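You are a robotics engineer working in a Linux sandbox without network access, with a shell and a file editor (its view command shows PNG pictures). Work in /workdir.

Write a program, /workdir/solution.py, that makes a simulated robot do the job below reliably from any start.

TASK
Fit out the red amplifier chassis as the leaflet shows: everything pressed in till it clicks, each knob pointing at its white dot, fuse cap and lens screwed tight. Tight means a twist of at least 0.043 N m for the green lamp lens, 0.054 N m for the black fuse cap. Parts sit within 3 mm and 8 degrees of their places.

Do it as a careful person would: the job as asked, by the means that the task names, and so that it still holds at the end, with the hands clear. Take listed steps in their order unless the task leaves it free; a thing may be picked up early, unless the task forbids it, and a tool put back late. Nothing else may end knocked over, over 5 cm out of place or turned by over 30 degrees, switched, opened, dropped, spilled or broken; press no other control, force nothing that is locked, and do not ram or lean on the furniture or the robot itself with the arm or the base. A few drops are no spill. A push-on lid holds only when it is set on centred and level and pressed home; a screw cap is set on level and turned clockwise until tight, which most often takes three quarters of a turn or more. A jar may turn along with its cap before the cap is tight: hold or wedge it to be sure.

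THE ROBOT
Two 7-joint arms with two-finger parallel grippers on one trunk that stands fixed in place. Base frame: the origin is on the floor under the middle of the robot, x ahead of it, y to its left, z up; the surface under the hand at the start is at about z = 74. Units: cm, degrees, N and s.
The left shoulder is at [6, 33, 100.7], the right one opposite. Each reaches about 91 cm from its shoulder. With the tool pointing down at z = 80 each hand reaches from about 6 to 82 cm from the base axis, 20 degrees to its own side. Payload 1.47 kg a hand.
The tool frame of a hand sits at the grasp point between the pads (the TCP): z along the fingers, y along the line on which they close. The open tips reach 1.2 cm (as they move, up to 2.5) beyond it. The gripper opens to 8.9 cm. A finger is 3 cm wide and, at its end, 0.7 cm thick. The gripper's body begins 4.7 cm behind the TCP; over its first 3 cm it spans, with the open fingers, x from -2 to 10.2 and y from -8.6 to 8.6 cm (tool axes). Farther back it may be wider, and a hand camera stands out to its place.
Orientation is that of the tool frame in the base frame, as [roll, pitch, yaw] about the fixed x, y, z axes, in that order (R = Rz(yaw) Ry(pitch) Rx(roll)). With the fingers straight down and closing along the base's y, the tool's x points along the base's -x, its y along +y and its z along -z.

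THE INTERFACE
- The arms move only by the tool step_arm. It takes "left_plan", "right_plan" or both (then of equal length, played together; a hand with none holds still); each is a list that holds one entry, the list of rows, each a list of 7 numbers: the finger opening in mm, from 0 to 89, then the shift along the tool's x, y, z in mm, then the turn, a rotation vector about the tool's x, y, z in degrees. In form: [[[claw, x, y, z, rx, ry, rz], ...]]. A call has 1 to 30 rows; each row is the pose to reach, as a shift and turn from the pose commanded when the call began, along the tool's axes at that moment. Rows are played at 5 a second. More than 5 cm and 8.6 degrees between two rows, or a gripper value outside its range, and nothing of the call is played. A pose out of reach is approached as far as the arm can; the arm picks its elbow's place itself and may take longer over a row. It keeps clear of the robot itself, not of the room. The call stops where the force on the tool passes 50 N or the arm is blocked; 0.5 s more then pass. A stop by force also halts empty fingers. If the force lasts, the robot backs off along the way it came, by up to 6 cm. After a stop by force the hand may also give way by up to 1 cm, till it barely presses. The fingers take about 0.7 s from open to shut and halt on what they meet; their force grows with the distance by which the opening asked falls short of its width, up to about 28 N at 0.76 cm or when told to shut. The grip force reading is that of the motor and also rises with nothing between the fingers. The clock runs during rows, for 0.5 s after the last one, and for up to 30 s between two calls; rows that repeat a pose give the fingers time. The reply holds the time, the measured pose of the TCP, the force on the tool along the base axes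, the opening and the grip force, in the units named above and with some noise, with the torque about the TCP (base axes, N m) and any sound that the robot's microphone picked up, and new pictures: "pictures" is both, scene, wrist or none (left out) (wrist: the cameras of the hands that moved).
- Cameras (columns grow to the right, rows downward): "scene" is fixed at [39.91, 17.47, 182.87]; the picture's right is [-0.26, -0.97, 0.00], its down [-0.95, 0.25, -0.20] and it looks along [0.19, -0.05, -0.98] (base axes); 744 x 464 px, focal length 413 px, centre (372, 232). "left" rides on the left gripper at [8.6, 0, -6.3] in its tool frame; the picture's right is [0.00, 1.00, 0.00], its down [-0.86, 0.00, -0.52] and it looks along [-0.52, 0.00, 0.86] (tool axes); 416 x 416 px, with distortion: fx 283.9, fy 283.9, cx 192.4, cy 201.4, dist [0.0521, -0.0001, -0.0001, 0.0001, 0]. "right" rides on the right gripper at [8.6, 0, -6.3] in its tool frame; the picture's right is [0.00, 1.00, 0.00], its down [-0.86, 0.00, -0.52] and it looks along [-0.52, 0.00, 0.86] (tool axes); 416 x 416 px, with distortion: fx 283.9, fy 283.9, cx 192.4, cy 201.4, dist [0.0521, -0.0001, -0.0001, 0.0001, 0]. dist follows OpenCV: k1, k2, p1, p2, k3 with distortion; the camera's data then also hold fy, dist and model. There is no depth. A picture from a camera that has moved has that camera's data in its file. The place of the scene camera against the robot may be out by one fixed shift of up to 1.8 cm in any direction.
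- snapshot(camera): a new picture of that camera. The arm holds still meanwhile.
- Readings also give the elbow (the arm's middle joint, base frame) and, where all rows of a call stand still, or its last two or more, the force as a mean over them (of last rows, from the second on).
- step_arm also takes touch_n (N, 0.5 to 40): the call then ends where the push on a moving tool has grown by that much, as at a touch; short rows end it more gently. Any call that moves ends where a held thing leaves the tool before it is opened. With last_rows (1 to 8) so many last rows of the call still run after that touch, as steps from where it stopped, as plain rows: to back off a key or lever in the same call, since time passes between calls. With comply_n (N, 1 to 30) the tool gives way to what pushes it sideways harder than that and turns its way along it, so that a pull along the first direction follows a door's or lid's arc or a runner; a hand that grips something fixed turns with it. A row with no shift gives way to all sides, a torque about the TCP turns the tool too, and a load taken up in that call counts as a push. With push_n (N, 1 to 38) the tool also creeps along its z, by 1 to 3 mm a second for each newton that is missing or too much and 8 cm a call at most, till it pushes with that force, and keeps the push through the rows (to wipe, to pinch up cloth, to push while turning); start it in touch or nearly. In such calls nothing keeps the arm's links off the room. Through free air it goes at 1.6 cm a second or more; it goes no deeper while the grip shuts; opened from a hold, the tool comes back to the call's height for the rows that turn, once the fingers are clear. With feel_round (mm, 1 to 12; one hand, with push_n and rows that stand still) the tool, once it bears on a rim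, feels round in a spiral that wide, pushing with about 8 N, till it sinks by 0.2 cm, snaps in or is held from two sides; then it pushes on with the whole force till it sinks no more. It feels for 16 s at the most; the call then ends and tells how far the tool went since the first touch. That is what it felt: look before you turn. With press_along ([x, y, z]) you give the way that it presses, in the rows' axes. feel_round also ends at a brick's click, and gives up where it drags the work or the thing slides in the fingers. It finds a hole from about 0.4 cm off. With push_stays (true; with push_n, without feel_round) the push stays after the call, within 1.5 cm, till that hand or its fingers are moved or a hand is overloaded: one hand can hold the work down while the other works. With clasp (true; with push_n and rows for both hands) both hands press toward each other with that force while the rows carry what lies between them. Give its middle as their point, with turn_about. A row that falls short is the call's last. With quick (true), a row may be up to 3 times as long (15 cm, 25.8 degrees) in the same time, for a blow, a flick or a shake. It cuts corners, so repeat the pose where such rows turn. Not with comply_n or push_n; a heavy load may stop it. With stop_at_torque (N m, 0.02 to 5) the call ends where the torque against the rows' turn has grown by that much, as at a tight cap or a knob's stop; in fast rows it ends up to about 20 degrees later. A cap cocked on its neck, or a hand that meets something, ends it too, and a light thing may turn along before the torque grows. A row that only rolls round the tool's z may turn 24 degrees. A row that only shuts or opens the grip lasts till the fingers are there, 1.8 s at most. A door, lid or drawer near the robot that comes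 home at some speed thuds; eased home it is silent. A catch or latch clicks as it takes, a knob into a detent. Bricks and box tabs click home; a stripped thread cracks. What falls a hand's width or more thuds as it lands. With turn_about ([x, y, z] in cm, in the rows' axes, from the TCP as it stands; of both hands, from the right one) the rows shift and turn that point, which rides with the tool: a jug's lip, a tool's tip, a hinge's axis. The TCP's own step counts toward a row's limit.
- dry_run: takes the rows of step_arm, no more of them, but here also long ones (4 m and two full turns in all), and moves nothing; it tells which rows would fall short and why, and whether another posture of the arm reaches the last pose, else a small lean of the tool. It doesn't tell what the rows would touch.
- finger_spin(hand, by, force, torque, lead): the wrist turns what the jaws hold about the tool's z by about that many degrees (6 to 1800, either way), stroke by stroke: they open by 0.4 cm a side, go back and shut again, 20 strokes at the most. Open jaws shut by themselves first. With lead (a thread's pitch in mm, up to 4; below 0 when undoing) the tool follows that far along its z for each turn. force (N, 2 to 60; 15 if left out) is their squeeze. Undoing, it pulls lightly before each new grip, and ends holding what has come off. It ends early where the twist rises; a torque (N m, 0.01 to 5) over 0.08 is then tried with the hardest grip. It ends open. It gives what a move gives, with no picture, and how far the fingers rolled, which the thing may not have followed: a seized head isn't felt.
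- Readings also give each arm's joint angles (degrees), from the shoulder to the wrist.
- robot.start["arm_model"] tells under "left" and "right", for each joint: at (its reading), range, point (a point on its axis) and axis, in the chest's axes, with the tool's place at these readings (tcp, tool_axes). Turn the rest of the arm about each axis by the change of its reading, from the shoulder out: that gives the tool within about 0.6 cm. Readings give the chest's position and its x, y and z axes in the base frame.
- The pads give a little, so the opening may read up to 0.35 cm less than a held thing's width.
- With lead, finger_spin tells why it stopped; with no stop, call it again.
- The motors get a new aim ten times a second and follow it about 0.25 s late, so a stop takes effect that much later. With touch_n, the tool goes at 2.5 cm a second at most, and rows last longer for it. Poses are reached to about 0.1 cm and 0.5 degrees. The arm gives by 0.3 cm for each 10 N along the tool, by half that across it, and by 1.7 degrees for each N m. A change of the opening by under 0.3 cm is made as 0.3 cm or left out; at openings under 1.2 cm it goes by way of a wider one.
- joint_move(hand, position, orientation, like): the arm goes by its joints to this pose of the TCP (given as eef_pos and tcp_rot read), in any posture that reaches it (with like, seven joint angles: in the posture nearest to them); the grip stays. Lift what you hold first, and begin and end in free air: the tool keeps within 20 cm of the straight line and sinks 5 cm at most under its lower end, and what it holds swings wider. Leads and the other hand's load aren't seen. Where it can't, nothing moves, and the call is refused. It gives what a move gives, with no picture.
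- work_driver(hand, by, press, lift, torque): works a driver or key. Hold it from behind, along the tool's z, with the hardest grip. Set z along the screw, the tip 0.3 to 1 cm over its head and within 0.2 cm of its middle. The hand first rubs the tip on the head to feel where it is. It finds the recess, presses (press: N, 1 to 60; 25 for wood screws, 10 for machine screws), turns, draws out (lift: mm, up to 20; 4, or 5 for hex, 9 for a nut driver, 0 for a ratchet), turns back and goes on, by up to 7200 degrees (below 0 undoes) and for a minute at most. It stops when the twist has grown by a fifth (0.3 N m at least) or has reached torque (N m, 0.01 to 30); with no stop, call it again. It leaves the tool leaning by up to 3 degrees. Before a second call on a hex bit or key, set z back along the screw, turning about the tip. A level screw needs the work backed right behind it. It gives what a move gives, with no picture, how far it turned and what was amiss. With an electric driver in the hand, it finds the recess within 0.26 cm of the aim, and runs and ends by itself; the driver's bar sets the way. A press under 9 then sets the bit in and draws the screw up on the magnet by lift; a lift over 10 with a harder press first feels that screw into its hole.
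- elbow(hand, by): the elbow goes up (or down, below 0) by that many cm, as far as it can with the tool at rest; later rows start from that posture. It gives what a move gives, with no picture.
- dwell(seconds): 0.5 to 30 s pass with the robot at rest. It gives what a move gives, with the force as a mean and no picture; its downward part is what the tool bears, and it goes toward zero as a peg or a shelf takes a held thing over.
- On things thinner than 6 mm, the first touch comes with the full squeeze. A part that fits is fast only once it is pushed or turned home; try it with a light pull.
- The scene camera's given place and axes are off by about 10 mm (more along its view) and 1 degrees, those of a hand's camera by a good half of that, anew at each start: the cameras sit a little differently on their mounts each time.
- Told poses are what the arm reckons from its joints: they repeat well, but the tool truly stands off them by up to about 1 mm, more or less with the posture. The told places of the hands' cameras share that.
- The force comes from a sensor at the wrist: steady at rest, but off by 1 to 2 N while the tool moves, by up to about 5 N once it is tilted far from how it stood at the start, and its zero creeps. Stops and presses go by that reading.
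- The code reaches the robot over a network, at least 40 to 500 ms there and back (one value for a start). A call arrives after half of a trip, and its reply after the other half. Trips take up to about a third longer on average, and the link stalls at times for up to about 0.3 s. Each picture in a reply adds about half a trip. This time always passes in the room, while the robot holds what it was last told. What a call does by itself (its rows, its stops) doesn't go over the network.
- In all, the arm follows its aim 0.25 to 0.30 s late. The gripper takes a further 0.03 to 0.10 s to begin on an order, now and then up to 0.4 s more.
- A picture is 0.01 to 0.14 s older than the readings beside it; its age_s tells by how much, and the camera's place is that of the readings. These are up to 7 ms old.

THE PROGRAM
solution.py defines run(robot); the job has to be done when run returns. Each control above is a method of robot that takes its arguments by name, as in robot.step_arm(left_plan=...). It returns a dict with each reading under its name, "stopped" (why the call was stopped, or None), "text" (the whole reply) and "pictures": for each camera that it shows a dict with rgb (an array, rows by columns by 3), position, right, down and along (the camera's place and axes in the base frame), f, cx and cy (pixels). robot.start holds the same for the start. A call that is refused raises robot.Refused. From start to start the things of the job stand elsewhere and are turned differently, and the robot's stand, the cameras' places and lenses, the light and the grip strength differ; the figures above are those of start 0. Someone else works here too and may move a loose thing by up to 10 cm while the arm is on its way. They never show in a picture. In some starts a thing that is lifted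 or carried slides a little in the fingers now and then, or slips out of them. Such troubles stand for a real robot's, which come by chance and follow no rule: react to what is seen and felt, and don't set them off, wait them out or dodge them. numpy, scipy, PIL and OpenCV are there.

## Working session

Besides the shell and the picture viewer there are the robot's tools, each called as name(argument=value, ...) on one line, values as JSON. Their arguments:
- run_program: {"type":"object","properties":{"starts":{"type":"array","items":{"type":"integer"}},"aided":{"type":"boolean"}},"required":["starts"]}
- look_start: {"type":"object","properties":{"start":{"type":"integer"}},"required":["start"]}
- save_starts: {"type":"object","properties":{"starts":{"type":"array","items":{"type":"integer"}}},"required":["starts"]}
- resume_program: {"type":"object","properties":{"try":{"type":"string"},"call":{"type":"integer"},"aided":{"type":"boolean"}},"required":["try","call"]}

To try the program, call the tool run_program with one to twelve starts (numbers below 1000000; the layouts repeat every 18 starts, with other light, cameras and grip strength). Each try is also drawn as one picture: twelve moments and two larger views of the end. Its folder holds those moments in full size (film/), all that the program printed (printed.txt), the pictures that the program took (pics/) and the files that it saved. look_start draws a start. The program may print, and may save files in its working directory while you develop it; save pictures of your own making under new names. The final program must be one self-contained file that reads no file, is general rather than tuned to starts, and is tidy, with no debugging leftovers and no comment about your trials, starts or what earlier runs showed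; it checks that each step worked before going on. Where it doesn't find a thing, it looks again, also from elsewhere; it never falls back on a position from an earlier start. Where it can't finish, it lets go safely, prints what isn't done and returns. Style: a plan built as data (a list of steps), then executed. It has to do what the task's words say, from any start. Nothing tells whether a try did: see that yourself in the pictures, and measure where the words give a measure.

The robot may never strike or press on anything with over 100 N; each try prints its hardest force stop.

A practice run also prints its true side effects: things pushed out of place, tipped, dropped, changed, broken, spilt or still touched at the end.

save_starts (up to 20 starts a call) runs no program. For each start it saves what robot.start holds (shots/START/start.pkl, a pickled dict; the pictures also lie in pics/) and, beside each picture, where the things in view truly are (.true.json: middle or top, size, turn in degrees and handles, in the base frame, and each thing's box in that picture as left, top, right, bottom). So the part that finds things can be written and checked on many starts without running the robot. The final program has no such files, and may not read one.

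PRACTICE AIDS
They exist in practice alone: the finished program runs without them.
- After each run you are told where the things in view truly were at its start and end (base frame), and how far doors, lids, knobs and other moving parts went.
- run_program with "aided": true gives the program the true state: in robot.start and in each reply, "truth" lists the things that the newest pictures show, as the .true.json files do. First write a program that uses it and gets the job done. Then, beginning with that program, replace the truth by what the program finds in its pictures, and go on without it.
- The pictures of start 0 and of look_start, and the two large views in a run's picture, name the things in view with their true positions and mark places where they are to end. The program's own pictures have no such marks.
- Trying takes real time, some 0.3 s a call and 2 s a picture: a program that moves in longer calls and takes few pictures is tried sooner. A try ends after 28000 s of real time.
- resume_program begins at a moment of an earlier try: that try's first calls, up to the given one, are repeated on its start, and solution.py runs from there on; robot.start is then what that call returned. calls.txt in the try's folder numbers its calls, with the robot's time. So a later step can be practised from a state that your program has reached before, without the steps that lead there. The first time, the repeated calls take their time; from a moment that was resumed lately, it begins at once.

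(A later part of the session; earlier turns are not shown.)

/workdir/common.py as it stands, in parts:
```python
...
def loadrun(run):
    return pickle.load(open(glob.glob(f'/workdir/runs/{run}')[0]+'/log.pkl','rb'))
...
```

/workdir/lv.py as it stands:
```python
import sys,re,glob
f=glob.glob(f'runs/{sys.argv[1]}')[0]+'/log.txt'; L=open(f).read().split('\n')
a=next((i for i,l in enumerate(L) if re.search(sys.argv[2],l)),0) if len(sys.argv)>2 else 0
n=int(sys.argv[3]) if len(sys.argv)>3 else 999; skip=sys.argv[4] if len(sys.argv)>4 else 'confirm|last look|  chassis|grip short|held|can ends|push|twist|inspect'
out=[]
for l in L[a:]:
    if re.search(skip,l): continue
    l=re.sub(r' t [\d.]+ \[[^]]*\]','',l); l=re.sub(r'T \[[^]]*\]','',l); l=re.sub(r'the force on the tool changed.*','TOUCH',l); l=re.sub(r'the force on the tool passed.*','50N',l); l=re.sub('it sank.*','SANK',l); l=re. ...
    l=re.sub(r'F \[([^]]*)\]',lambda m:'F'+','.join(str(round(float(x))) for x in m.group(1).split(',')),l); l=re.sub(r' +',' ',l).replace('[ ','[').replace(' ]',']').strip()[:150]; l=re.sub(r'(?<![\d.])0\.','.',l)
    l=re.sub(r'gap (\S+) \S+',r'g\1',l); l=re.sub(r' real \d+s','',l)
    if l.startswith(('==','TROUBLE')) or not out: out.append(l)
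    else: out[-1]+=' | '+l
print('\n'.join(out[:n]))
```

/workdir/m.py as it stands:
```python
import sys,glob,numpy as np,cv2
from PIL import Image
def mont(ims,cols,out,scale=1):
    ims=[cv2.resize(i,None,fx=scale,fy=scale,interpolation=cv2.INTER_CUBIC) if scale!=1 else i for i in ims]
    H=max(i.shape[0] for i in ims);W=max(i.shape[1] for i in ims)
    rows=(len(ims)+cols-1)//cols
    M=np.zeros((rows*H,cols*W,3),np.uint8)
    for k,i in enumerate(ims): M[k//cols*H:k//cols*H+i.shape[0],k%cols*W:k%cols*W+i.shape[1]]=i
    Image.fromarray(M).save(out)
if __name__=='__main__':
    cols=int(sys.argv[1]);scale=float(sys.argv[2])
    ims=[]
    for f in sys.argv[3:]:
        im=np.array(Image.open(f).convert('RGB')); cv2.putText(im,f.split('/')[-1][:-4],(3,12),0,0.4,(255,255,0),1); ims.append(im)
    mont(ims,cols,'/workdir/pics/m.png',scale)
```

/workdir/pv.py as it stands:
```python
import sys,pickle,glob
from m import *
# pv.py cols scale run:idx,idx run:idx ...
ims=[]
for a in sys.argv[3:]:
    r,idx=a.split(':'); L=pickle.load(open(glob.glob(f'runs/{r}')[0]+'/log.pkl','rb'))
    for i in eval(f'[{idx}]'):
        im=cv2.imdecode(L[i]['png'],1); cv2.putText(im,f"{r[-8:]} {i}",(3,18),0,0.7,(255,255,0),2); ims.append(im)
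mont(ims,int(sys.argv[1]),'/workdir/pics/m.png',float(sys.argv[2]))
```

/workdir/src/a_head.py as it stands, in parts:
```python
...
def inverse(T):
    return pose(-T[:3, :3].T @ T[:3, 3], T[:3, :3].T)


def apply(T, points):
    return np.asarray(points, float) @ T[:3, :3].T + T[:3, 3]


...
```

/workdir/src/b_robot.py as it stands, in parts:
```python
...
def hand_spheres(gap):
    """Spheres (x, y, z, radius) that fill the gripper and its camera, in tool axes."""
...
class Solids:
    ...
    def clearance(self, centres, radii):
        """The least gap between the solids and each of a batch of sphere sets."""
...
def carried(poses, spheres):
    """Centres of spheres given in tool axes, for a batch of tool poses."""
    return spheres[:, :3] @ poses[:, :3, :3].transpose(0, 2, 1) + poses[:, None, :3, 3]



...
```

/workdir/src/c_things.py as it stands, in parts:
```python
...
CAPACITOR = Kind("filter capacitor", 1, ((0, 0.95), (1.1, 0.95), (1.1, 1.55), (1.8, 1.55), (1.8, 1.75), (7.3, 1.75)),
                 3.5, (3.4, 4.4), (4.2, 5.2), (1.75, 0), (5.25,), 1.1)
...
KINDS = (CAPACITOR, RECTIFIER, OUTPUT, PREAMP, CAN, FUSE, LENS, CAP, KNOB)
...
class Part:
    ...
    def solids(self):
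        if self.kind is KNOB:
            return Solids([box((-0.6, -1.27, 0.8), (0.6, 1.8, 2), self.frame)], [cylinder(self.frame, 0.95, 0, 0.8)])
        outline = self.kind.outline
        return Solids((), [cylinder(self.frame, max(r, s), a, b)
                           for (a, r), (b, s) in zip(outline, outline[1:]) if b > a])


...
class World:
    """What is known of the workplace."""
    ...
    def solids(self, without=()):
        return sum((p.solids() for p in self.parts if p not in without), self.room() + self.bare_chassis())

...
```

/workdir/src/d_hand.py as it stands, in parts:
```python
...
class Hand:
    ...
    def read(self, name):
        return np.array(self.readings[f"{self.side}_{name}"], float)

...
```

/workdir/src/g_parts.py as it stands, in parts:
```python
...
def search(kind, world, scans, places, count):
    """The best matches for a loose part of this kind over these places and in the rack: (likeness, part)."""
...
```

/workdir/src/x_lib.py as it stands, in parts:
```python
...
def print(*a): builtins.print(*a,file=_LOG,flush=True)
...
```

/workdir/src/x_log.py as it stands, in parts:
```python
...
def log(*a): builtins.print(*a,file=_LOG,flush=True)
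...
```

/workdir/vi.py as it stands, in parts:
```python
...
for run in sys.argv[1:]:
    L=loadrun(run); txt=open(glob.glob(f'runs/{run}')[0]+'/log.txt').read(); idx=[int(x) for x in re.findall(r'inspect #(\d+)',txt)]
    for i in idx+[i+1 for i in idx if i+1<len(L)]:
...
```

run_program(starts=[38,52,48,50,43,40,36,37], aided=true)

```text
start 38: the program ran to its end; ended at 894 s after 550 calls; force stops 0; side effects: none; picture: runs/028_start38/film.png
truly, at the start (base frame, cm): red amplifier chassis middle [84.6, 14.7, 79.5], turned 100.0 degrees; white cartridge fuse middle [62.5, -8.0, 75.6], turned -90.0 degrees; small preamp valve middle [66.2, 35.1, 75.0], turned -19.0 degrees; silver shielding can middle [55.4, 43.0, 75.3], turned -63.0 degrees; small preamp valve middle [55.8, 12.8, 75.0], turned -55.0 degrees; silver shielding can middle [53.9, 33.3, 75.3], turned -143.0 degrees; small preamp valve middle [63.8, 39.8, 75.0], turned -116.0 degrees; silver shielding can middle [55.8, 26.7, 77.1], turned -90.0 degrees; black-based output valve middle [62.5, 17.0, 78.8], turned -90.0 degrees; black-based output valve middle [67.0, 12.2, 75.6], turned -96.0 degrees; tan-based rectifier valve middle [62.5, 3.8, 79.7], turned -90.0 degrees; blue filter capacitor middle [71.9, -14.6, 75.7], turned 156.0 degrees; cream pointer knob middle [54.2, 20.4, 75.0], turned 2.0 degrees; cream pointer knob middle [54.1, 15.9, 75.0], turned -92.0 degrees; cream pointer knob middle [51.9, 10.4, 75.0], turned 173.0 degrees; cream pointer knob middle [55.9, 5.0, 75.0], turned -64.0 degrees
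truly, at the end (base frame, cm): red amplifier chassis middle [80.1, 17.8, 79.5], turned 102.0 degrees; small preamp valve middle [55.0, 1.1, 75.0], turned 87.0 degrees; silver shielding can middle [55.4, 43.0, 75.3], turned -63.0 degrees; small preamp valve middle [55.8, 12.8, 75.0], turned -55.0 degrees; silver shielding can middle [53.9, 33.3, 75.3], turned -143.0 degrees; small preamp valve middle [62.5, 23.0, 77.7], turned 155.0 degrees; silver shielding can middle [55.8, 26.7, 77.1], turned -90.0 degrees; black-based output valve middle [62.5, 17.0, 78.8], turned -90.0 degrees; black-based output valve middle [56.5, -11.5, 75.5], turned 54.0 degrees; tan-based rectifier valve middle [62.5, 3.8, 79.7], turned -90.0 degrees; blue filter capacitor middle [71.9, -14.6, 75.7], turned 156.0 degrees; cream pointer knob middle [54.2, 20.4, 75.0], turned 2.0 degrees; cream pointer knob middle [54.1, 15.9, 75.0], turned -92.0 degrees; cream pointer knob middle [51.9, 10.4, 75.0], turned 173.0 degrees; cream pointer knob middle [55.9, 5.0, 75.0], turned -64.0 degrees; cream pointer knob middle [53.9, -4.6, 75.0], turned 179.0 degrees
Stopped: the fingers missed the transformer. Not done: filter capacitor, rectifier valve, output valve 1, output valve 2, preamp valve 1, preamp valve 2, preamp valve 3, shielding can 1, shielding can 2, shielding can 3, fuse, lamp lens, fuse cap, knob 1, knob 2, knob 3, knob 4, knob 5.

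start 52: the program ran to its end; ended at 3163 s after 1972 calls; force stops 0; side effects: none; picture: runs/028_start52/film.png
truly, at the start (base frame, cm): red amplifier chassis middle [82.6, 21.8, 79.5], turned 92.0 degrees; white cartridge fuse middle [57.5, 2.0, 75.6], turned -90.0 degrees; small preamp valve middle [53.9, 44.9, 75.0], turned 79.0 degrees; silver shielding can middle [47.5, 46.1, 75.3], turned -125.0 degrees; small preamp valve middle [54.1, 40.3, 76.8], turned -59.0 degrees; silver shielding can middle [66.9, 43.7, 75.3], turned -73.0 degrees; small preamp valve middle [48.1, 35.8, 75.0], turned 144.0 degrees; silver shielding can middle [54.0, 53.4, 75.3], turned 173.0 degrees; black-based output valve middle [61.7, 13.1, 75.5], turned 165.0 degrees; black-based output valve middle [57.5, 20.4, 78.8], turned -90.0 degrees; tan-based rectifier valve middle [65.6, -1.7, 75.8], turned 175.0 degrees; blue filter capacitor middle [52.8, -3.8, 75.7], turned 165.0 degrees; cream pointer knob middle [51.0, 30.6, 75.0], turned -69.0 degrees; cream pointer knob middle [48.9, 26.1, 75.0], turned -112.0 degrees; cream pointer knob middle [49.2, 21.5, 75.0], turned -82.0 degrees; cream pointer knob middle [53.0, 16.1, 75.0], turned 156.0 degrees
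truly, at the end (base frame, cm): red amplifier chassis middle [75.9, 22.1, 79.5], turned 86.0 degrees; small preamp valve middle [70.5, 12.9, 80.8], turned 134.0 degrees; silver shielding can middle [75.0, 16.6, 83.1], turned 151.0 degrees; silver shielding can middle [74.1, 4.2, 83.1], turned -158.0 degrees; silver shielding can middle [74.6, 10.4, 83.1], turned 131.0 degrees; black-based output valve middle [75.5, 24.2, 84.3], turned 141.0 degrees; black-based output valve middle [76.0, 31.6, 84.3], turned -62.0 degrees; tan-based rectifier valve middle [76.6, 39.6, 85.2], turned 170.0 degrees; blue filter capacitor middle [68.0, 6.1, 83.7], turned 135.0 degrees; cream pointer knob middle [82.3, 25.6, 81.1], turned 86.0 degrees; cream pointer knob middle [81.5, 14.4, 81.1], turned 86.0 degrees; cream pointer knob middle [81.9, 20.0, 81.1], turned 86.0 degrees; cream pointer knob middle [81.1, 8.8, 81.1], turned 86.0 degrees; cream pointer knob middle [80.7, 3.2, 81.1], turned 86.0 degrees; green lamp lens middle [83.0, 32.7, 81.0], turned 48.0 degrees; black fuse cap middle [83.5, 39.1, 82.2], turned 153.0 degrees

start 48: the program ran to its end; ended at 3121 s after 2160 calls; force stops 0; side effects: none; picture: runs/028_start48/film.png
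truly, at the start (base frame, cm): red amplifier chassis middle [74.6, 5.3, 79.5], turned -105.0 degrees; white cartridge fuse middle [52.5, -8.0, 75.6], turned -90.0 degrees; small preamp valve middle [63.3, 33.4, 75.0], turned 146.0 degrees; silver shielding can middle [42.3, 45.8, 75.3], turned -42.0 degrees; small preamp valve middle [52.5, 28.3, 77.7], turned -90.0 degrees; silver shielding can middle [43.2, 24.7, 75.3], turned -141.0 degrees; small preamp valve middle [68.5, 31.7, 75.0], turned -73.0 degrees; silver shielding can middle [47.9, 45.7, 75.3], turned 54.0 degrees; black-based output valve middle [52.5, 17.0, 78.8], turned -90.0 degrees; black-based output valve middle [52.5, 10.4, 78.8], turned -90.0 degrees; tan-based rectifier valve middle [41.5, 31.1, 75.8], turned -86.0 degrees; blue filter capacitor middle [49.2, -14.9, 75.7], turned -160.0 degrees; cream pointer knob middle [48.0, 20.8, 75.0], turned 147.0 degrees; cream pointer knob middle [45.1, 15.5, 75.0], turned -107.0 degrees; cream pointer knob middle [45.5, 11.4, 75.0], turned -82.0 degrees; cream pointer knob middle [46.0, 5.8, 75.0], turned -64.0 degrees
truly, at the end (base frame, cm): red amplifier chassis middle [74.6, 5.3, 79.5], turned -105.0 degrees; silver shielding can middle [76.5, 10.6, 83.1], turned 148.0 degrees; silver shielding can middle [78.1, 16.6, 83.1], turned 165.0 degrees; small preamp valve middle [76.5, 10.6, 82.9], turned 126.0 degrees; silver shielding can middle [79.7, 22.6, 83.1], turned 174.0 degrees; black-based output valve middle [72.6, -4.0, 84.3], turned -101.0 degrees; black-based output valve middle [74.5, 3.3, 84.3], turned -88.0 degrees; tan-based rectifier valve middle [70.6, -11.7, 85.2], turned 160.0 degrees; blue filter capacitor middle [85.4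, 19.5, 83.7], turned 126.0 degrees; cream pointer knob middle [69.1, 8.5, 81.1], turned -105.0 degrees; cream pointer knob middle [71.9, 19.4, 81.1], turned -105.0 degrees; cream pointer knob middle [73.4, 24.8, 81.1], turned -105.0 degrees; cream pointer knob middle [70.5, 14.0, 81.1], turned -105.0 degrees; cream pointer knob middle [67.6, 3.1, 81.1], turned -105.0 degrees; green lamp lens middle [65.5, -3.7, 81.0], turned 74.0 degrees; black fuse cap middle [63.9, -9.9, 82.2], turned -107.0 degrees

start 50: the program ran to its end; ended at 103 s after 57 calls; force stops 0; side effects: none; picture: runs/028_start50/film.png
truly, at the start (base frame, cm): red amplifier chassis middle [71.9, 16.7, 79.5], turned -89.0 degrees; white cartridge fuse middle [52.5, -8.0, 75.6], turned -90.0 degrees; small preamp valve middle [41.7, 26.2, 75.0], turned 58.0 degrees; silver shielding can middle [55.7, 40.6, 75.3], turned -81.0 degrees; small preamp valve middle [40.8, 33.2, 75.0], turned -149.0 degrees; silver shielding can middle [48.7, 36.0, 75.3], turned -111.0 degrees; small preamp valve middle [41.4, 44.6, 75.0], turned 116.0 degrees; silver shielding can middle [42.1, 38.9, 75.3], turned 146.0 degrees; black-based output valve middle [52.5, 17.0, 78.8], turned -90.0 degrees; black-based output valve middle [52.5, 10.4, 78.8], turned -90.0 degrees; tan-based rectifier valve middle [52.5, 3.8, 79.7], turned -90.0 degrees; blue filter capacitor middle [65.6, -14.6, 75.7], turned -155.0 degrees; cream pointer knob middle [43.8, 20.7, 75.0], turned -59.0 degrees; cream pointer knob middle [43.8, 15.0, 75.0], turned -98.0 degrees; cream pointer knob middle [44.7, 10.9, 75.0], turned -83.0 degrees; cream pointer knob middle [45.4, 4.9, 75.0], turned 175.0 degrees
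truly, at the end (base frame, cm): red amplifier chassis middle [71.9, 16.7, 79.5], turned -89.0 degrees; small preamp valve middle [41.7, 26.2, 75.0], turned 58.0 degrees; silver shielding can middle [55.7, 40.6, 75.3], turned -81.0 degrees; small preamp valve middle [40.8, 33.2, 75.0], turned -149.0 degrees; silver shielding can middle [48.7, 36.0, 75.3], turned -111.0 degrees; small preamp valve middle [41.4, 44.6, 75.0], turned 116.0 degrees; silver shielding can middle [42.1, 38.9, 75.3], turned 146.0 degrees; black-based output valve middle [52.5, 17.0, 78.8], turned -90.0 degrees; black-based output valve middle [52.5, 10.4, 78.8], turned -90.0 degrees; tan-based rectifier valve middle [52.5, 3.8, 79.7], turned -90.0 degrees; blue filter capacitor middle [65.6, -14.6, 75.7], turned -155.0 degrees; cream pointer knob middle [43.8, 20.7, 75.0], turned -59.0 degrees; cream pointer knob middle [43.8, 15.0, 75.0], turned -98.0 degrees; cream pointer knob middle [44.7, 10.9, 75.0], turned -83.0 degrees; cream pointer knob middle [45.4, 4.9, 75.0], turned 175.0 degrees; cream pointer knob middle [45.4, -7.9, 75.0], turned -7.0 degrees
Stopped: the arm was stopped on its way. Not done: filter capacitor, rectifier valve, output valve 1, output valve 2, preamp valve 1, preamp valve 2, preamp valve 3, shielding can 1, shielding can 2, shielding can 3, fuse, lamp lens, fuse cap, knob 1, knob 2, knob 3, knob 4, knob 5.

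start 43: the program ran to its end; ended at 2075 s after 1396 calls; force stops 0; side effects: none; picture: runs/028_start43/film.png
truly, at the start (base frame, cm): red amplifier chassis middle [80.1, 15.7, 79.5], turned 84.0 degrees; white cartridge fuse middle [57.5, -3.0, 75.6], turned -90.0 degrees; small preamp valve middle [55.2, 42.1, 75.0], turned 128.0 degrees; silver shielding can middle [54.4, 47.9, 75.3], turned 95.0 degrees; small preamp valve middle [49.7, 48.7, 75.0], turned -142.0 degrees; silver shielding can middle [59.0, 49.2, 75.3], turned 141.0 degrees; small preamp valve middle [60.9, 38.2, 75.0], turned -88.0 degrees; silver shielding can middle [48.9, 32.9, 75.3], turned 53.0 degrees; black-based output valve middle [52.6, -1.1, 75.5], turned -176.0 degrees; black-based output valve middle [49.1, 40.6, 75.6], turned 160.0 degrees; tan-based rectifier valve middle [57.5, 8.8, 79.7], turned -90.0 degrees; blue filter capacitor middle [60.5, -8.4, 75.7], turned -38.0 degrees; cream pointer knob middle [51.1, 26.6, 75.0], turned -83.0 degrees; cream pointer knob middle [49.7, 20.6, 75.0], turned -106.0 degrees; cream pointer knob middle [49.9, 15.4, 75.0], turned -86.0 degrees; cream pointer knob middle [51.5, 11.4, 75.0], turned -71.0 degrees
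truly, at the end (base frame, cm): red amplifier chassis middle [74.5, 16.9, 79.5], turned 80.0 degrees; small preamp valve middle [73.1, 11.5, 82.9], turned 143.0 degrees; silver shielding can middle [50.0, 45.9, 75.4], turned 107.0 degrees; small preamp valve middle [70.8, -0.5, 83.0], turned 80.0 degrees; silver shielding can middle [59.0, 49.2, 75.3], turned 141.0 degrees; small preamp valve middle [72.0, 5.4, 82.9], turned 108.0 degrees; silver shielding can middle [49.9, -6.5, 75.3], turned -132.0 degrees; black-based output valve middle [75.7, 26.3, 84.3], turned -171.0 degrees; black-based output valve middle [74.4, 19.0, 84.3], turned -169.0 degrees; tan-based rectifier valve middle [77.1, 34.2, 85.2], turned -65.0 degrees; blue filter capacitor middle [64.8, 1.9, 83.7], turned -178.0 degrees; cream pointer knob middle [51.1, 26.6, 75.0], turned -83.0 degrees; cream pointer knob middle [49.7, 20.6, 75.0], turned -106.0 degrees; cream pointer knob middle [49.9, 15.4, 75.0], turned -86.0 degrees; cream pointer knob middle [51.5, 11.4, 75.0], turned -71.0 degrees; cream pointer knob middle [48.3, 2.1, 75.0], turned -98.0 degrees
Stopped: the shielding can 1 does not click home. Not done: shielding can 1, shielding can 2, shielding can 3, fuse, lamp lens, fuse cap, knob 1, knob 2, knob 3, knob 4, knob 5.

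start 40: the program ran to its end; ended at 3475 s after 2284 calls; force stops 0; side effects: va knob1 on the floor; picture: runs/028_start40/film.png
truly, at the start (base frame, cm): red amplifier chassis middle [77.8, 13.5, 79.5], turned -90.0 degrees; white cartridge fuse middle [62.5, -8.0, 75.6], turned -90.0 degrees; small preamp valve middle [71.2, 38.7, 75.0], turned -160.0 degrees; silver shielding can middle [56.9, 23.0, 75.3], turned 171.0 degrees; small preamp valve middle [52.3, 28.6, 75.0], turned 85.0 degrees; silver shielding can middle [64.5, 40.2, 75.3], turned 42.0 degrees; small preamp valve middle [57.3, 46.6, 75.0], turned 145.0 degrees; silver shielding can middle [56.0, 38.2, 75.3], turned -150.0 degrees; black-based output valve middle [62.5, 17.0, 78.8], turned -90.0 degrees; black-based output valve middle [62.5, 10.4, 78.8], turned -90.0 degrees; tan-based rectifier valve middle [57.7, -10.3, 75.8], turned 8.0 degrees; blue filter capacitor middle [69.5, -15.9, 75.7], turned -78.0 degrees; cream pointer knob middle [58.3, 32.0, 75.0], turned -167.0 degrees; cream pointer knob middle [55.5, 16.7, 75.0], turned -99.0 degrees; cream pointer knob middle [54.3, 12.4, 75.0], turned -72.0 degrees; cream pointer knob middle [52.7, 5.7, 75.0], turned 168.0 degrees
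truly, at the end (base frame, cm): red amplifier chassis middle [77.8, 13.5, 79.5], turned -90.0 degrees; small preamp valve middle [78.3, 25.3, 82.9], turned 158.0 degrees; silver shielding can middle [78.3, 19.1, 83.1], turned 179.0 degrees; small preamp valve middle [78.3, 31.5, 82.8], turned -143.0 degrees; silver shielding can middle [78.3, 25.3, 83.1], turned 176.0 degrees; small preamp valve middle [78.3, 19.1, 82.9], turned 145.0 degrees; silver shielding can middle [78.3, 31.5, 83.1], turned 177.0 degrees; black-based output valve middle [78.3, 4.0, 84.3], turned -97.0 degrees; black-based output valve middle [78.3, 11.5, 84.3], turned -86.0 degrees; tan-based rectifier valve middle [78.3, -4.0, 85.2], turned 109.0 degrees; blue filter capacitor middle [84.6, 30.0, 83.7], turned 179.0 degrees; cream pointer knob middle [71.7, 26.4, 81.1], turned -90.0 degrees; cream pointer knob middle [23.2, 7.2, 1.0], turned -64.0 degrees; cream pointer knob middle [71.7, 20.8, 81.1], turned -90.0 degrees; cream pointer knob middle [71.7, 32.0, 81.1], turned -90.0 degrees; cream pointer knob middle [71.7, 15.2, 81.1], turned -90.0 degrees
Stopped: no knob is to be found. Not done: knob 5.

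start 36: the program ran to its end; ended at 3923 s after 3124 calls; force stops 0; side effects: pressed on wallx- with the arm or base; picture: runs/028_start36/film.png
truly, at the start (base frame, cm): red amplifier chassis middle [75.2, 15.8, 79.5], turned -95.0 degrees; white cartridge fuse middle [52.5, -8.0, 75.6], turned -90.0 degrees; small preamp valve middle [63.6, 14.8, 75.0], turned -90.0 degrees; silver shielding can middle [50.0, 42.4, 75.3], turned 128.0 degrees; small preamp valve middle [44.4, 27.0, 75.0], turned -178.0 degrees; silver shielding can middle [42.4, 21.0, 75.3], turned -83.0 degrees; small preamp valve middle [45.4, 44.9, 75.0], turned -167.0 degrees; silver shielding can middle [57.3, 39.9, 75.3], turned 111.0 degrees; black-based output valve middle [52.5, 17.0, 78.8], turned -90.0 degrees; black-based output valve middle [46.9, -8.9, 75.5], turned 138.0 degrees; tan-based rectifier valve middle [60.1, -15.1, 75.8], turned -113.0 degrees; blue filter capacitor middle [52.5, -2.8, 78.1], turned -90.0 degrees; cream pointer knob middle [46.8, 22.5, 75.0], turned -161.0 degrees; cream pointer knob middle [45.8, 14.8, 75.0], turned -97.0 degrees; cream pointer knob middle [45.0, 10.2, 75.0], turned -77.0 degrees; cream pointer knob middle [45.1, 5.4, 75.0], turned -72.0 degrees
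truly, at the end (base frame, cm): red amplifier chassis middle [75.2, 15.7, 79.5], turned -95.0 degrees; small preamp valve middle [76.2, 21.2, 82.8], turned 140.0 degrees; silver shielding can middle [76.8, 27.4, 83.1], turned 160.0 degrees; silver shielding can middle [77.3, 33.6, 83.1], turned -177.0 degrees; silver shielding can middle [76.2, 21.2, 83.1], turned 170.0 degrees; black-based output valve middle [74.9, 6.2, 84.3], turned -94.0 degrees; black-based output valve middle [75.6, 13.7, 84.3], turned 150.0 degrees; tan-based rectifier valve middle [74.2, -1.8, 85.2], turned 137.0 degrees; blue filter capacitor middle [83.5, 31.5, 83.6], turned -53.0 degrees; cream pointer knob middle [70.2, 29.1, 81.1], turned -95.0 degrees; cream pointer knob middle [68.8, 12.4, 81.1], turned -95.0 degrees; cream pointer knob middle [69.7, 23.5, 81.1], turned -95.0 degrees; cream pointer knob middle [69.3, 17.9, 81.1], turned -95.0 degrees; cream pointer knob middle [70.7, 34.7, 81.1], turned -95.0 degrees; green lamp lens middle [67.9, 5.3, 81.0], turned -153.0 degrees; black fuse cap middle [67.3, -1.2, 82.2], turned 70.0 degrees

start 37: the program ran to its end; ended at 6702 s after 4300 calls; force stops 0; side effects: none; picture: runs/028_start37/film.png
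truly, at the start (base frame, cm): red amplifier chassis middle [72.0, 21.9, 79.5], turned 88.0 degrees; white cartridge fuse middle [52.5, -3.0, 75.6], turned -90.0 degrees; small preamp valve middle [52.5, 48.6, 75.0], turned 93.0 degrees; silver shielding can middle [47.6, 48.6, 75.3], turned 37.0 degrees; small preamp valve middle [56.2, 35.9, 75.0], turned 77.0 degrees; silver shielding can middle [50.2, 42.5, 75.3], turned -179.0 degrees; small preamp valve middle [42.7, 44.4, 75.0], turned -145.0 degrees; silver shielding can middle [45.2, 33.3, 75.3], turned 10.0 degrees; black-based output valve middle [52.5, 22.0, 78.8], turned -90.0 degrees; black-based output valve middle [52.5, 15.4, 78.8], turned -90.0 degrees; tan-based rectifier valve middle [64.3, -11.5, 75.8], turned -111.0 degrees; blue filter capacitor middle [45.2, -14.5, 75.7], turned 75.0 degrees; cream pointer knob middle [45.6, 26.6, 75.0], turned -74.0 degrees; cream pointer knob middle [46.0, 21.1, 75.0], turned -23.0 degrees; cream pointer knob middle [43.2, 15.5, 75.0], turned -84.0 degrees; cream pointer knob middle [46.8, 10.6, 75.0], turned -64.0 degrees
truly, at the end (base frame, cm): red amplifier chassis middle [71.3, 22.3, 79.5], turned 90.0 degrees; small preamp valve middle [70.8, 16.7, 82.9], turned -161.0 degrees; silver shielding can middle [70.9, 10.5, 83.1], turned 131.0 degrees; small preamp valve middle [70.9, 10.5, 82.9], turned -163.0 degrees; silver shielding can middle [70.8, 16.7, 83.1], turned -145.0 degrees; small preamp valve middle [70.9, 4.3, 82.9], turned 95.0 degrees; silver shielding can middle [70.9, 4.3, 83.1], turned 101.0 degrees; black-based output valve middle [70.7, 31.8, 84.3], turned -60.0 degrees; black-based output valve middle [70.8, 24.3, 84.3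], turned -77.0 degrees; tan-based rectifier valve middle [70.6, 39.8, 85.2], turned 172.0 degrees; blue filter capacitor middle [64.6, 5.8, 83.7], turned 153.0 degrees; cream pointer knob middle [45.6, 26.6, 75.0], turned -74.0 degrees; cream pointer knob middle [46.0, 21.1, 75.0], turned -23.0 degrees; cream pointer knob middle [43.2, 15.5, 75.0], turned -84.0 degrees; cream pointer knob middle [43.5, 3.8, 75.0], turned -38.0 degrees; green lamp lens middle [77.6, 33.4, 81.0], turned -133.0 degrees
Stopped: no fuse cap is to be found. Not done: fuse cap, knob 1, knob 2, knob 3, knob 4, knob 5.
```

```bash
cd /workdir; cat > tr.sh <<'E'
# tr.sh run : troubles with the last move before each
python3 - "$@" <<'P'
import sys,re,glob
for r in sys.argv[1:]:
  for d in sorted(glob.glob(f'/workdir/runs/{r}')):
    L=open(d+'/log.txt').read().split('\n'); print('---',d.split('/')[-1]); last=''; n=0
    for i,l in enumerate(L):
        if l.startswith('=='): last=re.sub(r'(\.\d)\d',r'\1',re.sub(' +',' ',l[3:])).replace('[ ','[').replace(' ]',']')
        if l.startswith('TROUBLE'):
            t=L[i+1]; m=re.search(r't ([\d.]+) (\[[^]]*\])',t); why=re.sub(r'.*gap \S+ \S+ ?','',t)[:45]
            print(f'{i}:',l[8:],'|',last,'| t',m.group(1),re.sub(r'(\.\d)\d',r'\1',m.group(2)),why,L[i+2].strip()); last='"'
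        if re.search('refused|strayed|no way  ',l): n+=1
    print('  refused/strayed',n)
P
E
sh tr.sh '028*'
```

```text
--- 028_start36
129: the preamp valve 1 does not click home | preamp valve [44.3 26.9 75.0] l 52t8 -> seat [77.2 33.5 80.]  | t 526.6 [75.5, 30.1, 85.3] the arm was blocked (forearm on something out #59
  refused/strayed 2
--- 028_start37
221: the shielding can 1 does not click home | shielding can [47.6 48.6 75.4] l 38 -> seat [70.9 4.0 80.0]  | t 1278.2 [69.6, 4.5, 85.1]  #89
883: the fuse cap does not run on its thread | fuse cap [47.4 -6.3 75.3] s 22 -> seat [78.8 39.3 81.1] 40 | t 6308.4 [78.8, 39.3, 85.3]  #149
886: the arm was stopped on its way | " | t 6316.4 [77.9, 40.3, 88.5] the held thing left the tool; the commanded p #150
895: no fuse cap is to be found | " | t 6516.1 [77.0, 18.7, 96.0]  #184
901: no fuse cap is to be found | " | t 6693.0 [71.0, 17.1, 95.1]  #215
  refused/strayed 8
--- 028_start38
56: the fingers missed the transformer | preamp valve [63.5 39.9 75.0] l 45 -> rack [62.4 23.0 74.9]  | t 525.8 [72.4, 19.5, 82.8]  #48
63: the fingers missed the transformer | " | t 648.2 [72.3, 19.4, 82.8]  #67
70: the fingers missed the transformer | " | t 764.3 [72.3, 19.5, 82.8]  #86
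77: the fingers missed the transformer | " | t 886.2 [72.3, 19.6, 82.9]  #105
  refused/strayed 0
--- 028_start40
279: the arm was stopped on its way | fuse cap [52.5 -11.3 75.2] s 15 -> seat [71.4 -4.0 81.0] 60 | t 1747.5 [60.1, -10.1, 85.3] the held thing left the tool; the commanded p #127
449: the knob slipped from the fingers | knob [55.3 16.7 75.0] s 0 -> seat [71.4 20.7 80.1]  | t 2833.7 [54.9, 16.7, 82.7] the held thing left the tool; the commanded p heard  thud
493: no knob is to be found | knob [55.7 0.2 75.0] s 0 -> seat [71.4 15.1 80.1]  | t 3097.3 [64.7, 21.7, 95.0]  #204
499: no knob is to be found | " | t 3219.1 [64.7, 21.8, 95.0]  #232
505: no knob is to be found | " | t 3345.7 [64.7, 21.8, 95.0]  #260
511: no knob is to be found | " | t 3467.7 [64.7, 21.7, 95.0]  #288
  refused/strayed 8
--- 028_start43
243: the shielding can 1 does not click home | shielding can [54.3 47.7 75.3] l 38 -> seat [70.8 -0.8 79.9]  | t 1120.7 [69.4, -0.0, 85.2]  #96
312: the shielding can 1 does not click home | shielding can [48.8 32.7 75.3] l 38 -> seat [70.8 -0.8 79.9]  | t 1436.8 [69.5, -0.1, 85.2]  #122
403: the shielding can 1 does not click home | shielding can [49.9 45.8 75.3] l 38 -> seat [70.8 -0.8 79.9]  | t 1750.8 [69.6, -0.2, 85.0]  #148
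464: the shielding can 1 does not click home | shielding can [51.1 44.2 75.3] l 38 -> seat [70.8 -0.8 79.9]  | t 2047.9 [69.4, -0.1, 85.2]  #174
  refused/strayed 21
--- 028_start48
244: the fuse cap is not where it was | lamp lens [45.9 -5.7 74.9] s 15 -> seat [65.5 -3.6 80.1] 60 | t 1499.0 [39.4, -8.3, 87.2]  #115
  refused/strayed 5
--- 028_start50
  refused/strayed 0
--- 028_start52
281: the shielding can 3 does not click home | shielding can [47.5 45.9 75.5] l 72t8 -> seat [75.0 16.4 80.1]  | t 1422.9 [73.2, 15.7, 84.6]  #113
286: the shielding can does not come down on its place | " | t 1442.9 [57.4, 51.7, 79.1] the force on the tool changed by as much as w #115
291: the shielding can does not come down on its place | " | t 1458.5 [57.4, 51.5, 78.6] the force on the tool changed by as much as w #117
  refused/strayed 7
```

```bash
cd /workdir; python3 lv.py 028_start43 "== shielding" 2 'confirm|last look|  chassis|grip short|can ends|inspect' | cut -c1-1500; python3 lv.py 028_start52 "== shielding can .47" 2 'confirm|last look|  chassis|grip short|can ends|inspect' | cut -c1-1200; python3 pv.py 4 0.75 028_start43:95,96 028_start52:112,113
```

```text
== shielding can [54.38 47.73 75.38] l 38 -> seat [70.82 -.85 79.98] | held #95 err [-.03 -.04 .13] tilt 0 | touch [.02 .03 .75] F1,0,0 g2.69 TOUCH | push [.01 .04 .51] F1,2,0 g2.69 | push [.03 .06 .26] F0,2,1 g2.69 | push [. .05 .26] F1,2,3 g2.69 | push [.01 .05 .25] F0,3,6 g2.69 | push [.02 .04 .25] F-2,4,9 g2.69 | push [.02 .04 .25] F0,4,12 g2.69 | push [.02 .04 .25] F-2,4,14 g2.69 | push [.03 .05 .25] F-1,4,17 g2.69 | push [.03 .05 .25] F0,3,19 g2.69 | push [.03 .05 .25] F-2,4,22 g2.69 | push [.02 .04 .25] F0,3,24 g2.69 | push [.03 .04 .25] F-2,5,27 g2.69 | push [.03 .04 .24] F-1,4,29 g2.69 | push [.03 .04 .24] F0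,3,32 g2.69 | push [.03 .03 .24] F-1,4,34 g2.69 | push [.03 .03 .24] F-1,4,37 g2.69 | feel [-.29 .22 .31] F7,-8,7 g2.69 | push [-.25 .21 .27] F1,-3,11 g2.69 | push [-.2 .19 .28] F-1,0,15 g2.69 | push [-.2 .18 .27] F0,-1,17 g2.69 | push [-.14 .16 .26] F0,0,20 g2.69 | push [-.12 .14 .26] F-1,1,23 g2.69 | push [-.11 .13 .25] F0,0,25 g2.69 | push [-.08 .1 .22] F0,1,28 g2.69 | push [-.08 .1 .22] F0,1,30 g2.69 | push [-.07 .1 .22] F2,0,32 g2.69 | push [-.06 .09 .21] F0,1,34 g2.69 | feel [-.1 .18 .2] F-5,-3,8 g2.59 | push [-.09 .18 .2] F-4,-2,11 g2.59 | push [-.08 .17 .19] F-4,-1,14 g2.59 | push [-.08 .16 .2] F-2,-1,16 g2.59 | push [-.05 .11 .17] F-2,0,18 g2.59 | push [-.03 .1 .16] F-2,0,20 g2.59 | push [-.03 .1 .17] F-1,0,23 g2.59 | push [-.02 .1 .17] F-2,1,25 g2.59 | push [-.03 .08 .17] F0,1,28 g2.59 | push [-.03 .08 .16] F-1,1,30 g2.59 | push [-.02 .08 .16] F0,1,33 g
TROUBLE the shielding can 1 does not click home | then F0,2,35 g2.59 | #96 | held #97 err [.02 -.08 .16] tilt 80 | touch [-.05 .02 .56] F1,0,0 g2.59 TOUCH | found 11 weakest [('knob', 1.01, '#112 err [-.04 -.11 .03]'), ('knob', 1.0, '#112 err [-3.19 -9.47 .03]')] | refused [-41.7 -61.3 90.3 153.3 -158.2 -10.8 -155.5] [-35. -68. 89. 144. -149. -4. -127.] 0 | refused [-38.6 -64.5 88.3 149.4 -148.7 -7.4 -147.4] [-35. -68. 89. 144. -149. -4. -127.] 2
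== shielding can [47.59 45.95 75.53] l 72t8 -> seat [75.08 16.4 80.13] | held #112 err [-1.08 -.14 .24] tilt 9 | touch [.05 -.02 6.01] F0,0,2 g2.59 TOUCH | feel [.77 -.19 .93] F1,0,2 g2.59 SANK | push [.77 -.19 .93] F1,-1,4 g2.59 | push [.77 -.19 .93] F1,-1,7 g2.59 | push [.77 -.21 .94] F2,-1,9 g2.59 | push [.77 -.21 .93] F0,-1,12 g2.59 | push [.78 -.2 .93] F0,-2,14 g2.59 | push [.81 -.19 .93] F0,-2,18 g2.59 | push [.79 -.18 .94] F1,-2,20 g2.59 | feel [.43 -.1 .56] F0,-6,9 g2.63 | push [.49 -.08 .55] F-1,-5,11 g2.63 | push [.6 -.07 .58] F0,-5,13 g2.63 | push [.61 -.07 .58] F0,-4,16 g2.63 | push [.59 -.07 .56] F0,-4,18 g2.63 | push [.51 -.1 .22] F0,-4,17 g2.63 | push [.33 -.07 -.07] F0,-3,13 g2.63 | push [.28 -.03 -.26] F2,-3,16 g2.63 | push [.34 .04 -.31] F-1,-2,14 g2.59 | push [.38 .02 -.3] F-4,-2,31 g2.59 | push [.36 .02 -.32] F0,-1,25 g2.59 | push [.36 .03 -.32] F-1,-2,37 g2.59 | heard pop | feel [.23 -.43 -.26] F6,-2,9 g2.59 | push [.2 -.43 -.29] F2,-3,12 g2.59 | push [.18 -.43 -.32] F1,-4,15 g2.59 | push [.18 -.42 -.33] F-2,-3,21 g2.59 | push [.17 -.42 -.35] F-3,-4,24 g2.59 | push [.17 -.42 -.35] F-3,-6,27 g2.59 | push [.17 -.43 -.37] F-1,-6,28 g2.59 | push [.15 -.43 -.39] F-4
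TROUBLE the shielding can 3 does not click home | then F-3,-5,35 g2.59 | #113 | held #114 err [1.15 .31 1.43] tilt 75 | touch [.09 .07 1.83] F0,-1,1 g2.59 TOUCH
```

View /workdir/pics/m.png

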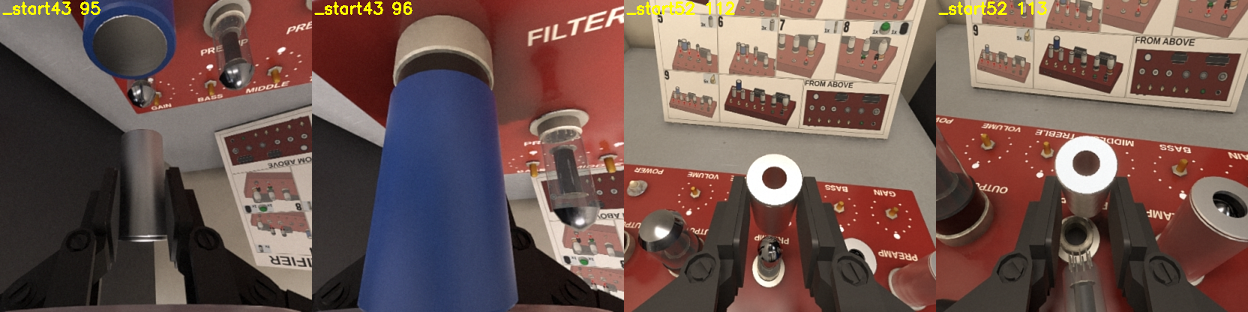

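```bash
cd /workdir; sed -n '196,197p;205p;212p' runs/028_start43/log.txt | cut -c1-200; grep -n "push" runs/028_start37/log.txt | sed -n '62,80p' | cut -c1-10,20-200 | tail -3;  sed -n '170,220p' runs/028_start37/log.txt | grep -v push | cut -c1-200; sed -n '186p;190p' runs/028_start37/log.txt; python3 - <<'E'
exec(open('/workdir/common.py').read())
for run,i in (('028_start43',96),('028_start37',89)):
    e=loadrun(run)[i]; W=World(*e['world'][:2]); W.parts=[Part(KINDS[k],f,ft) for k,f,ft in e['world'][2]]
    S=hand_spheres(e['gap']); c=carried(e['pose'][None],S)[0]; d=W.solids().clearance(c[:,None],np.zeros(1))-S[:,3]
    print([(S[k].round(1).tolist(),round(d[k],2)) for k in np.argsort(d)[:4]]); print(e['pose'][:3].round(2)); 
    p=[p for p in W.parts if p.kind is CAPACITOR][0]; print('cap top in tool',apply(inverse(e['pose']),apply(p.frame,(0,0,7.3))))
E
```

```text
  push [0.01 0.05 0.25] t 999.0 [69.34, -0.02, 85.31] F [0.3, 3.4, 6.3] T [0.1, 0.27, -0.1] gap 2.69 25.5 
  push [0.02 0.04 0.25] t 1000.1 [69.35, -0.03, 85.31] F [-2.1, 3.8, 8.7] T [0.14, 0.32, -0.06] gap 2.69 25.5 
  push [0.03 0.04 0.24] t 1008.4 [69.34, -0.01, 85.29] F [-0.9, 3.8, 28.9] T [0.45, 1.04, -0.05] gap 2.69 25.9 
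  push [-0.2   0.18  0.27] t 1040.4 [69.15, 0.07, 85.34] F [-0.3, -0.8, 17.2] T [0.14, 0.81, -0.02] gap 2.69 25.9 
197:  push0.14  0.01] t 1194.5 [69.49, 4.56, 85.23] F [-0.9, 1.4, 29.7] T [0.3, 0.83, 0.08] gap 2.69 24.7 
198:  push0.13  0.01] t 1195.8 [69.49, 4.57, 85.23] F [0.6, 0.5, 31.6] T [0.33, 0.9, 0.08] gap 2.69 24.5 
199:  push0.13  0.  ] t 1197.1 [69.49, 4.57, 85.22] F [0.9, -0.6, 34.8] T [0.38, 0.96, 0.17] gap 2.69 24.8 
== shielding can [47.61 48.66 75.45] l 38 -> seat [70.99  4.05 80.05] 
  last look 0.9 [0.03 0.  ]
  confirm 0.88 [0.02 0.  ] 0.0 #87 err [0.03 0.06 0.15]
  grip short 0.04 t 1109.1 [45.99, 47.44, 77.04] F [0.9, 0.0, -2.5] T [0.16, -0.16, 0.09] gap 2.69 24.4 
  held #88 err [-0.06  0.1  -0.05] tilt 0
  touch [-0.04 -0.04  0.53] t 1140.2 [69.51, 4.66, 85.73] F [0.8, -0.7, -1.4] T [-0.02, -0.02, 0.01] gap 2.69 24.5 the force on the tool changed by as much as was as
  feel [-0.15 -0.12  0.04] t 1184.0 [69.48, 4.55, 85.26] F [0.6, 4.0, 5.3] T [0.05, 0.13, -0.17] gap 2.69 24.5 
  feel [-0.19 -0.06  0.04] t 1224.9 [69.42, 4.53, 85.27] F [11.2, 9.0, 6.4] T [0.28, 0.14, -0.23] gap 2.69 24.0 
  feel [ 0.07 -0.21  0.02] t 1265.3 [69.76, 4.44, 85.26] F [-0.8, 2.4, 4.2] T [0.07, 0.14, 0.04] gap 2.69 24.9 
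  push [-0.09 -0.12  0.07] t 1154.8 [69.49, 4.6, 85.27] F [-0.5, -0.6, 28.8] T [0.44, 1.27, 0.18] gap 2.69 24.8 
  push [-0.15 -0.12  0.03] t 1185.3 [69.48, 4.55, 85.25] F [0.9, 2.8, 8.6] T [0.1, 0.25, -0.09] gap 2.69 24.8 
[([0.0, 0.0, -16.5, 4.2], np.float64(-0.2)), ([-0.4, -1.6, 2.1, 0.4], np.float64(0.18)), ([-1.2, -1.7, 1.5, 0.4], np.float64(0.19)), ([-1.0, -1.8, 0.8, 0.5], np.float64(0.19))]
[[-0.72  0.45  0.53 69.44]
 [ 0.36  0.89 -0.27 -0.04]
 [-0.59 -0.01 -0.8  85.2 ]]
cap top in tool [ 2.65 -0.49 -4.6 ]
[([0.0, 0.0, -16.5, 4.2], np.float64(-0.2)), ([-1.0, 1.8, 0.8, 0.5], np.float64(0.14)), ([-0.4, 1.7, 1.5, 0.4], np.float64(0.14)), ([-0.4, 1.7, 2.1, 0.4], np.float64(0.14))]
[[-0.72  0.44  0.54 69.66]
 [ 0.35  0.9  -0.26  4.5 ]
 [-0.6  -0.   -0.8  85.19]]
cap top in tool [ 2.66 -1.05 -4.73]
```

```bash
cd /workdir; python3 lv.py 028_start37 "== lamp" 3 'confirm|last look|  chassis|grip short|can ends|inspect' | cut -c1-900; tail -3 runs/028_start50/log.txt | cut -c1-250; tail -4 runs/028_start50/calls.txt;  sed -n '50,57p' runs/028_start38/log.txt | cut -c1-250; python3 lv.py 028_start36 "== preamp" 1 'confirm|last look|  chassis|grip short|can ends|inspect' | cut -c1-900; grep -h "strayed" runs/028*/log.txt | cut -c1-150
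```

```text
== lamp lens [45.73 -.98 74.95] s 18 -> seat [78.68 32.86 80.15] 30 | held #142 err | touch [.08 -.04 .4] F1,0,-1 g1.96 TOUCH | pull test [5.3 -1.58 -1.9] F6,-2,-4 g1.96 | stop 1075 F1,0,-2 g2.06 TQ | twist .066 | twist .073 | twist .193 | turned 1075 | RESULT lamp lens #143 err
== fuse cap [47.49 -6.32 75.3] s 22 -> seat [78.86 39.35 81.15] 40 | held #148 err | touch [.02 -.08 .42] F1,-2,-2 g2.06 TOUCH | pull test [4.42 -2.36 -1.81] F5,-2,-4 g2.06 | stop 1068 F1,0,-2 g2.06 TQ | twist .004 | twist -.024 | twist .014 | twist -.038 | twist .017 | stop 1079 F1,-1,-2 g2.03 TQ | twist -.016 | twist -.054 | twist -.053 | twist -.022 | twist .012 | stop 1089 F1,0,-2 g2.03 TQ | twist -.05 | twist -.069 | twist -.008 | twist -.034 | twist .028 | stop 1099 F1,-2,-2 g2.03 TQ | twist -.023 | twist -.05 | twist -.049 | twist .001 | twist .085 | stop 1110 F0,-1,-2 g2.03 TQ | twist -.031 | twist -.089 | twist -.059 | twist -.04 | twist .073 | stop 1120 F0,0,-2 g2.03 TQ | twist -.007 | twist -.038 | twist -.05 | twist .01 | twist .071 | stop 1130 F0,1,-2 g2.03 TQ | twist -.051 | twist -.045 | twist -.061 | twist -.011 | twist .029 | stop 1140 F1,-1,-2 g2.03 TQ | twist -.024 | t
TROUBLE the fuse cap does not run on its thread | then F1,-2,-2 g2.06 | #149
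overview 0.78 0.58
overview 0.75 0.47
54 98.3 s joint_move
55 100.0 s dwell
56 100.4 s snapshot
57 103.1 s joint_move
  pulled 0.19 t 480.1 [68.55, 35.58, 82.83] F [-0.2, 2.5, 0.0] T [0.11, 0.01, 0.03] gap 0.0 22.7 
  chassis (array([1.25, 0.18]), np.float64(3.75)) err [-2.32  5.31] -3.7
  chassis (array([1.25, 0.2 ]), np.float64(3.74)) err [-2.32  5.31] -3.7
  chassis (array([1.25, 0.2 ]), np.float64(3.74)) err [-2.32  5.31] -3.7
  chassis (array([1.24, 0.19]), np.float64(3.75)) err [-2.32  5.31] -3.7
  now [79.02 23.31] 102.0 wanted [77.86 22.92] 98.3
needs [-0.15 -0.15 -0.15 -0.15 -0.15 -0.15 -0.15 -0.15 -0.15 -0.15 -0.15 -0.15 -0.15  6.6   3.6   0.6  -0.15 -0.15]
TROUBLE the fingers missed the transformer
== preamp valve [44.35 26.91 75.05] l 52t8 -> seat [77.25 33.56 80.] | held #58 err [-.02 -.03 .08] tilt 1 | touch [.02 . .76] F0,0,1 g2.0 TOUCH | push [.03 -. .7] F-2,0,4 g2.0 | push [.02 .01 .67] F-2,0,6 g2.0 | push [.04 .02 .65] F-3,-1,8 g2.0 | push [.03 .03 .62] F-3,0,10 g2.0 | push [.05 .03 .49] F-3,1,10 g2.0 | push [.05 .02 .48] F-3,1,10 g2.0 | push [.04 .02 .47] F-2,2,10 g2.0 | push [.06 .01 .46] F-3,3,12 g2.0 | push [.06 .01 .45] F-3,3,12 g2.0 | push [.06 .01 .46] F-4,2,2 g2.0 the arm was blocked (forearm on something outside) | push [.07 . .46] F-4,2,2 g2.0 | push [.08 . .48] F-4,2,3 g2.0 | push [.08 .01 .48] F-2,3,2 g2.0 | push [.07 -.02 .58] F-3,3,2 g2.0 the arm was blocked (forearm on something outside) | push [.08 -.03 .58] F-4,2,2 g2.0 | push [.08 -.02 .58] F-3,3,2 g2.0 | push [.08 -. .7] F-4,3,3 g2.0 the arm was blocked (forearm on something outside) | push [.1 -. .73] F-4
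    strayed [ 25.  -2.  -2. 144.  55. -11. -31.] [  5.6  -3.   13.8 146.9  33.2 -10.8 -10.7]
    strayed [ 27.   2.   5. 116.  -2.  52. -17.] [ 44.5   2.2 -12.9 116.3  -1.2  51.9 -17.1]
    strayed [ 17. -24. -34. 155. 155. -11. 169.] [ 14.2 -22.1 -38.7 153.2 176.2 -10.4 141.2]
    strayed [  4.  42.  29.  97.   9. -13. -53.] [  4.   42.   33.   95.8  26.1 -13.  -70.7]
    strayed [-25.  -1.  14. 142.  15.  32. 106.] [-40.5  -1.2  29.3 142.1  15.5  32.1 106.3]
    strayed [-36. -69.  63. 136. 132.  35. -30.] [-23.4 -46.7  60.  131.5 141.1  17.9 -57. ]
    strayed [-65. -53.  73. 136. -93.  70. -95.] [ -33.1  -14.7   56.   137.5 -114.1  106.9 -102. ]
    strayed [ -2.  -2.  -8. 136. -90. -23.  74.] [ 14.5  -1.7 -23.9 135.8 -90.5 -22.1  74.5]
    strayed [ -15.   -0.   -2.  132. -161.  -23.  124.] [  11.7   -0.4  -29.1  132.5 -159.8  -23.2  122.7]
    strayed [ -48.  -23.   45.  153.  168.  -11. -152.] [ -43.   -21.7   46.4  155.5  149.6  -10.8 -129.1]
    strayed [ -4.  -2.   7. 144.   0. -20.   0.] [ 12.7  -2.3  -8.6 144.1   2.8 -20.2  -2.6]
    strayed [ -24.   -2.    7.  144. -119.  -21.   72.] [  -5.8   -2.2  -10.8  143.9 -120.3  -19.9   73.4]
    strayed [  57.  -12.  -72.  147. -132.  -10.   80.] [  51.3  -12.   -68.8  150.  -117.   -10.3   63.2]
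```

```bash
cd /workdir; python3 pv.py 4 0.75 028_start37:148,149 028_start38:47,48; ls runs/028_start50/film
```

```text
00_0s.png
01_13s.png
02_19s.png
03_30s.png
04_36s.png
05_50s.png
06_56s.png
07_68s.png
08_74s.png
09_87s.png
10_93s.png
11_103s.png
```

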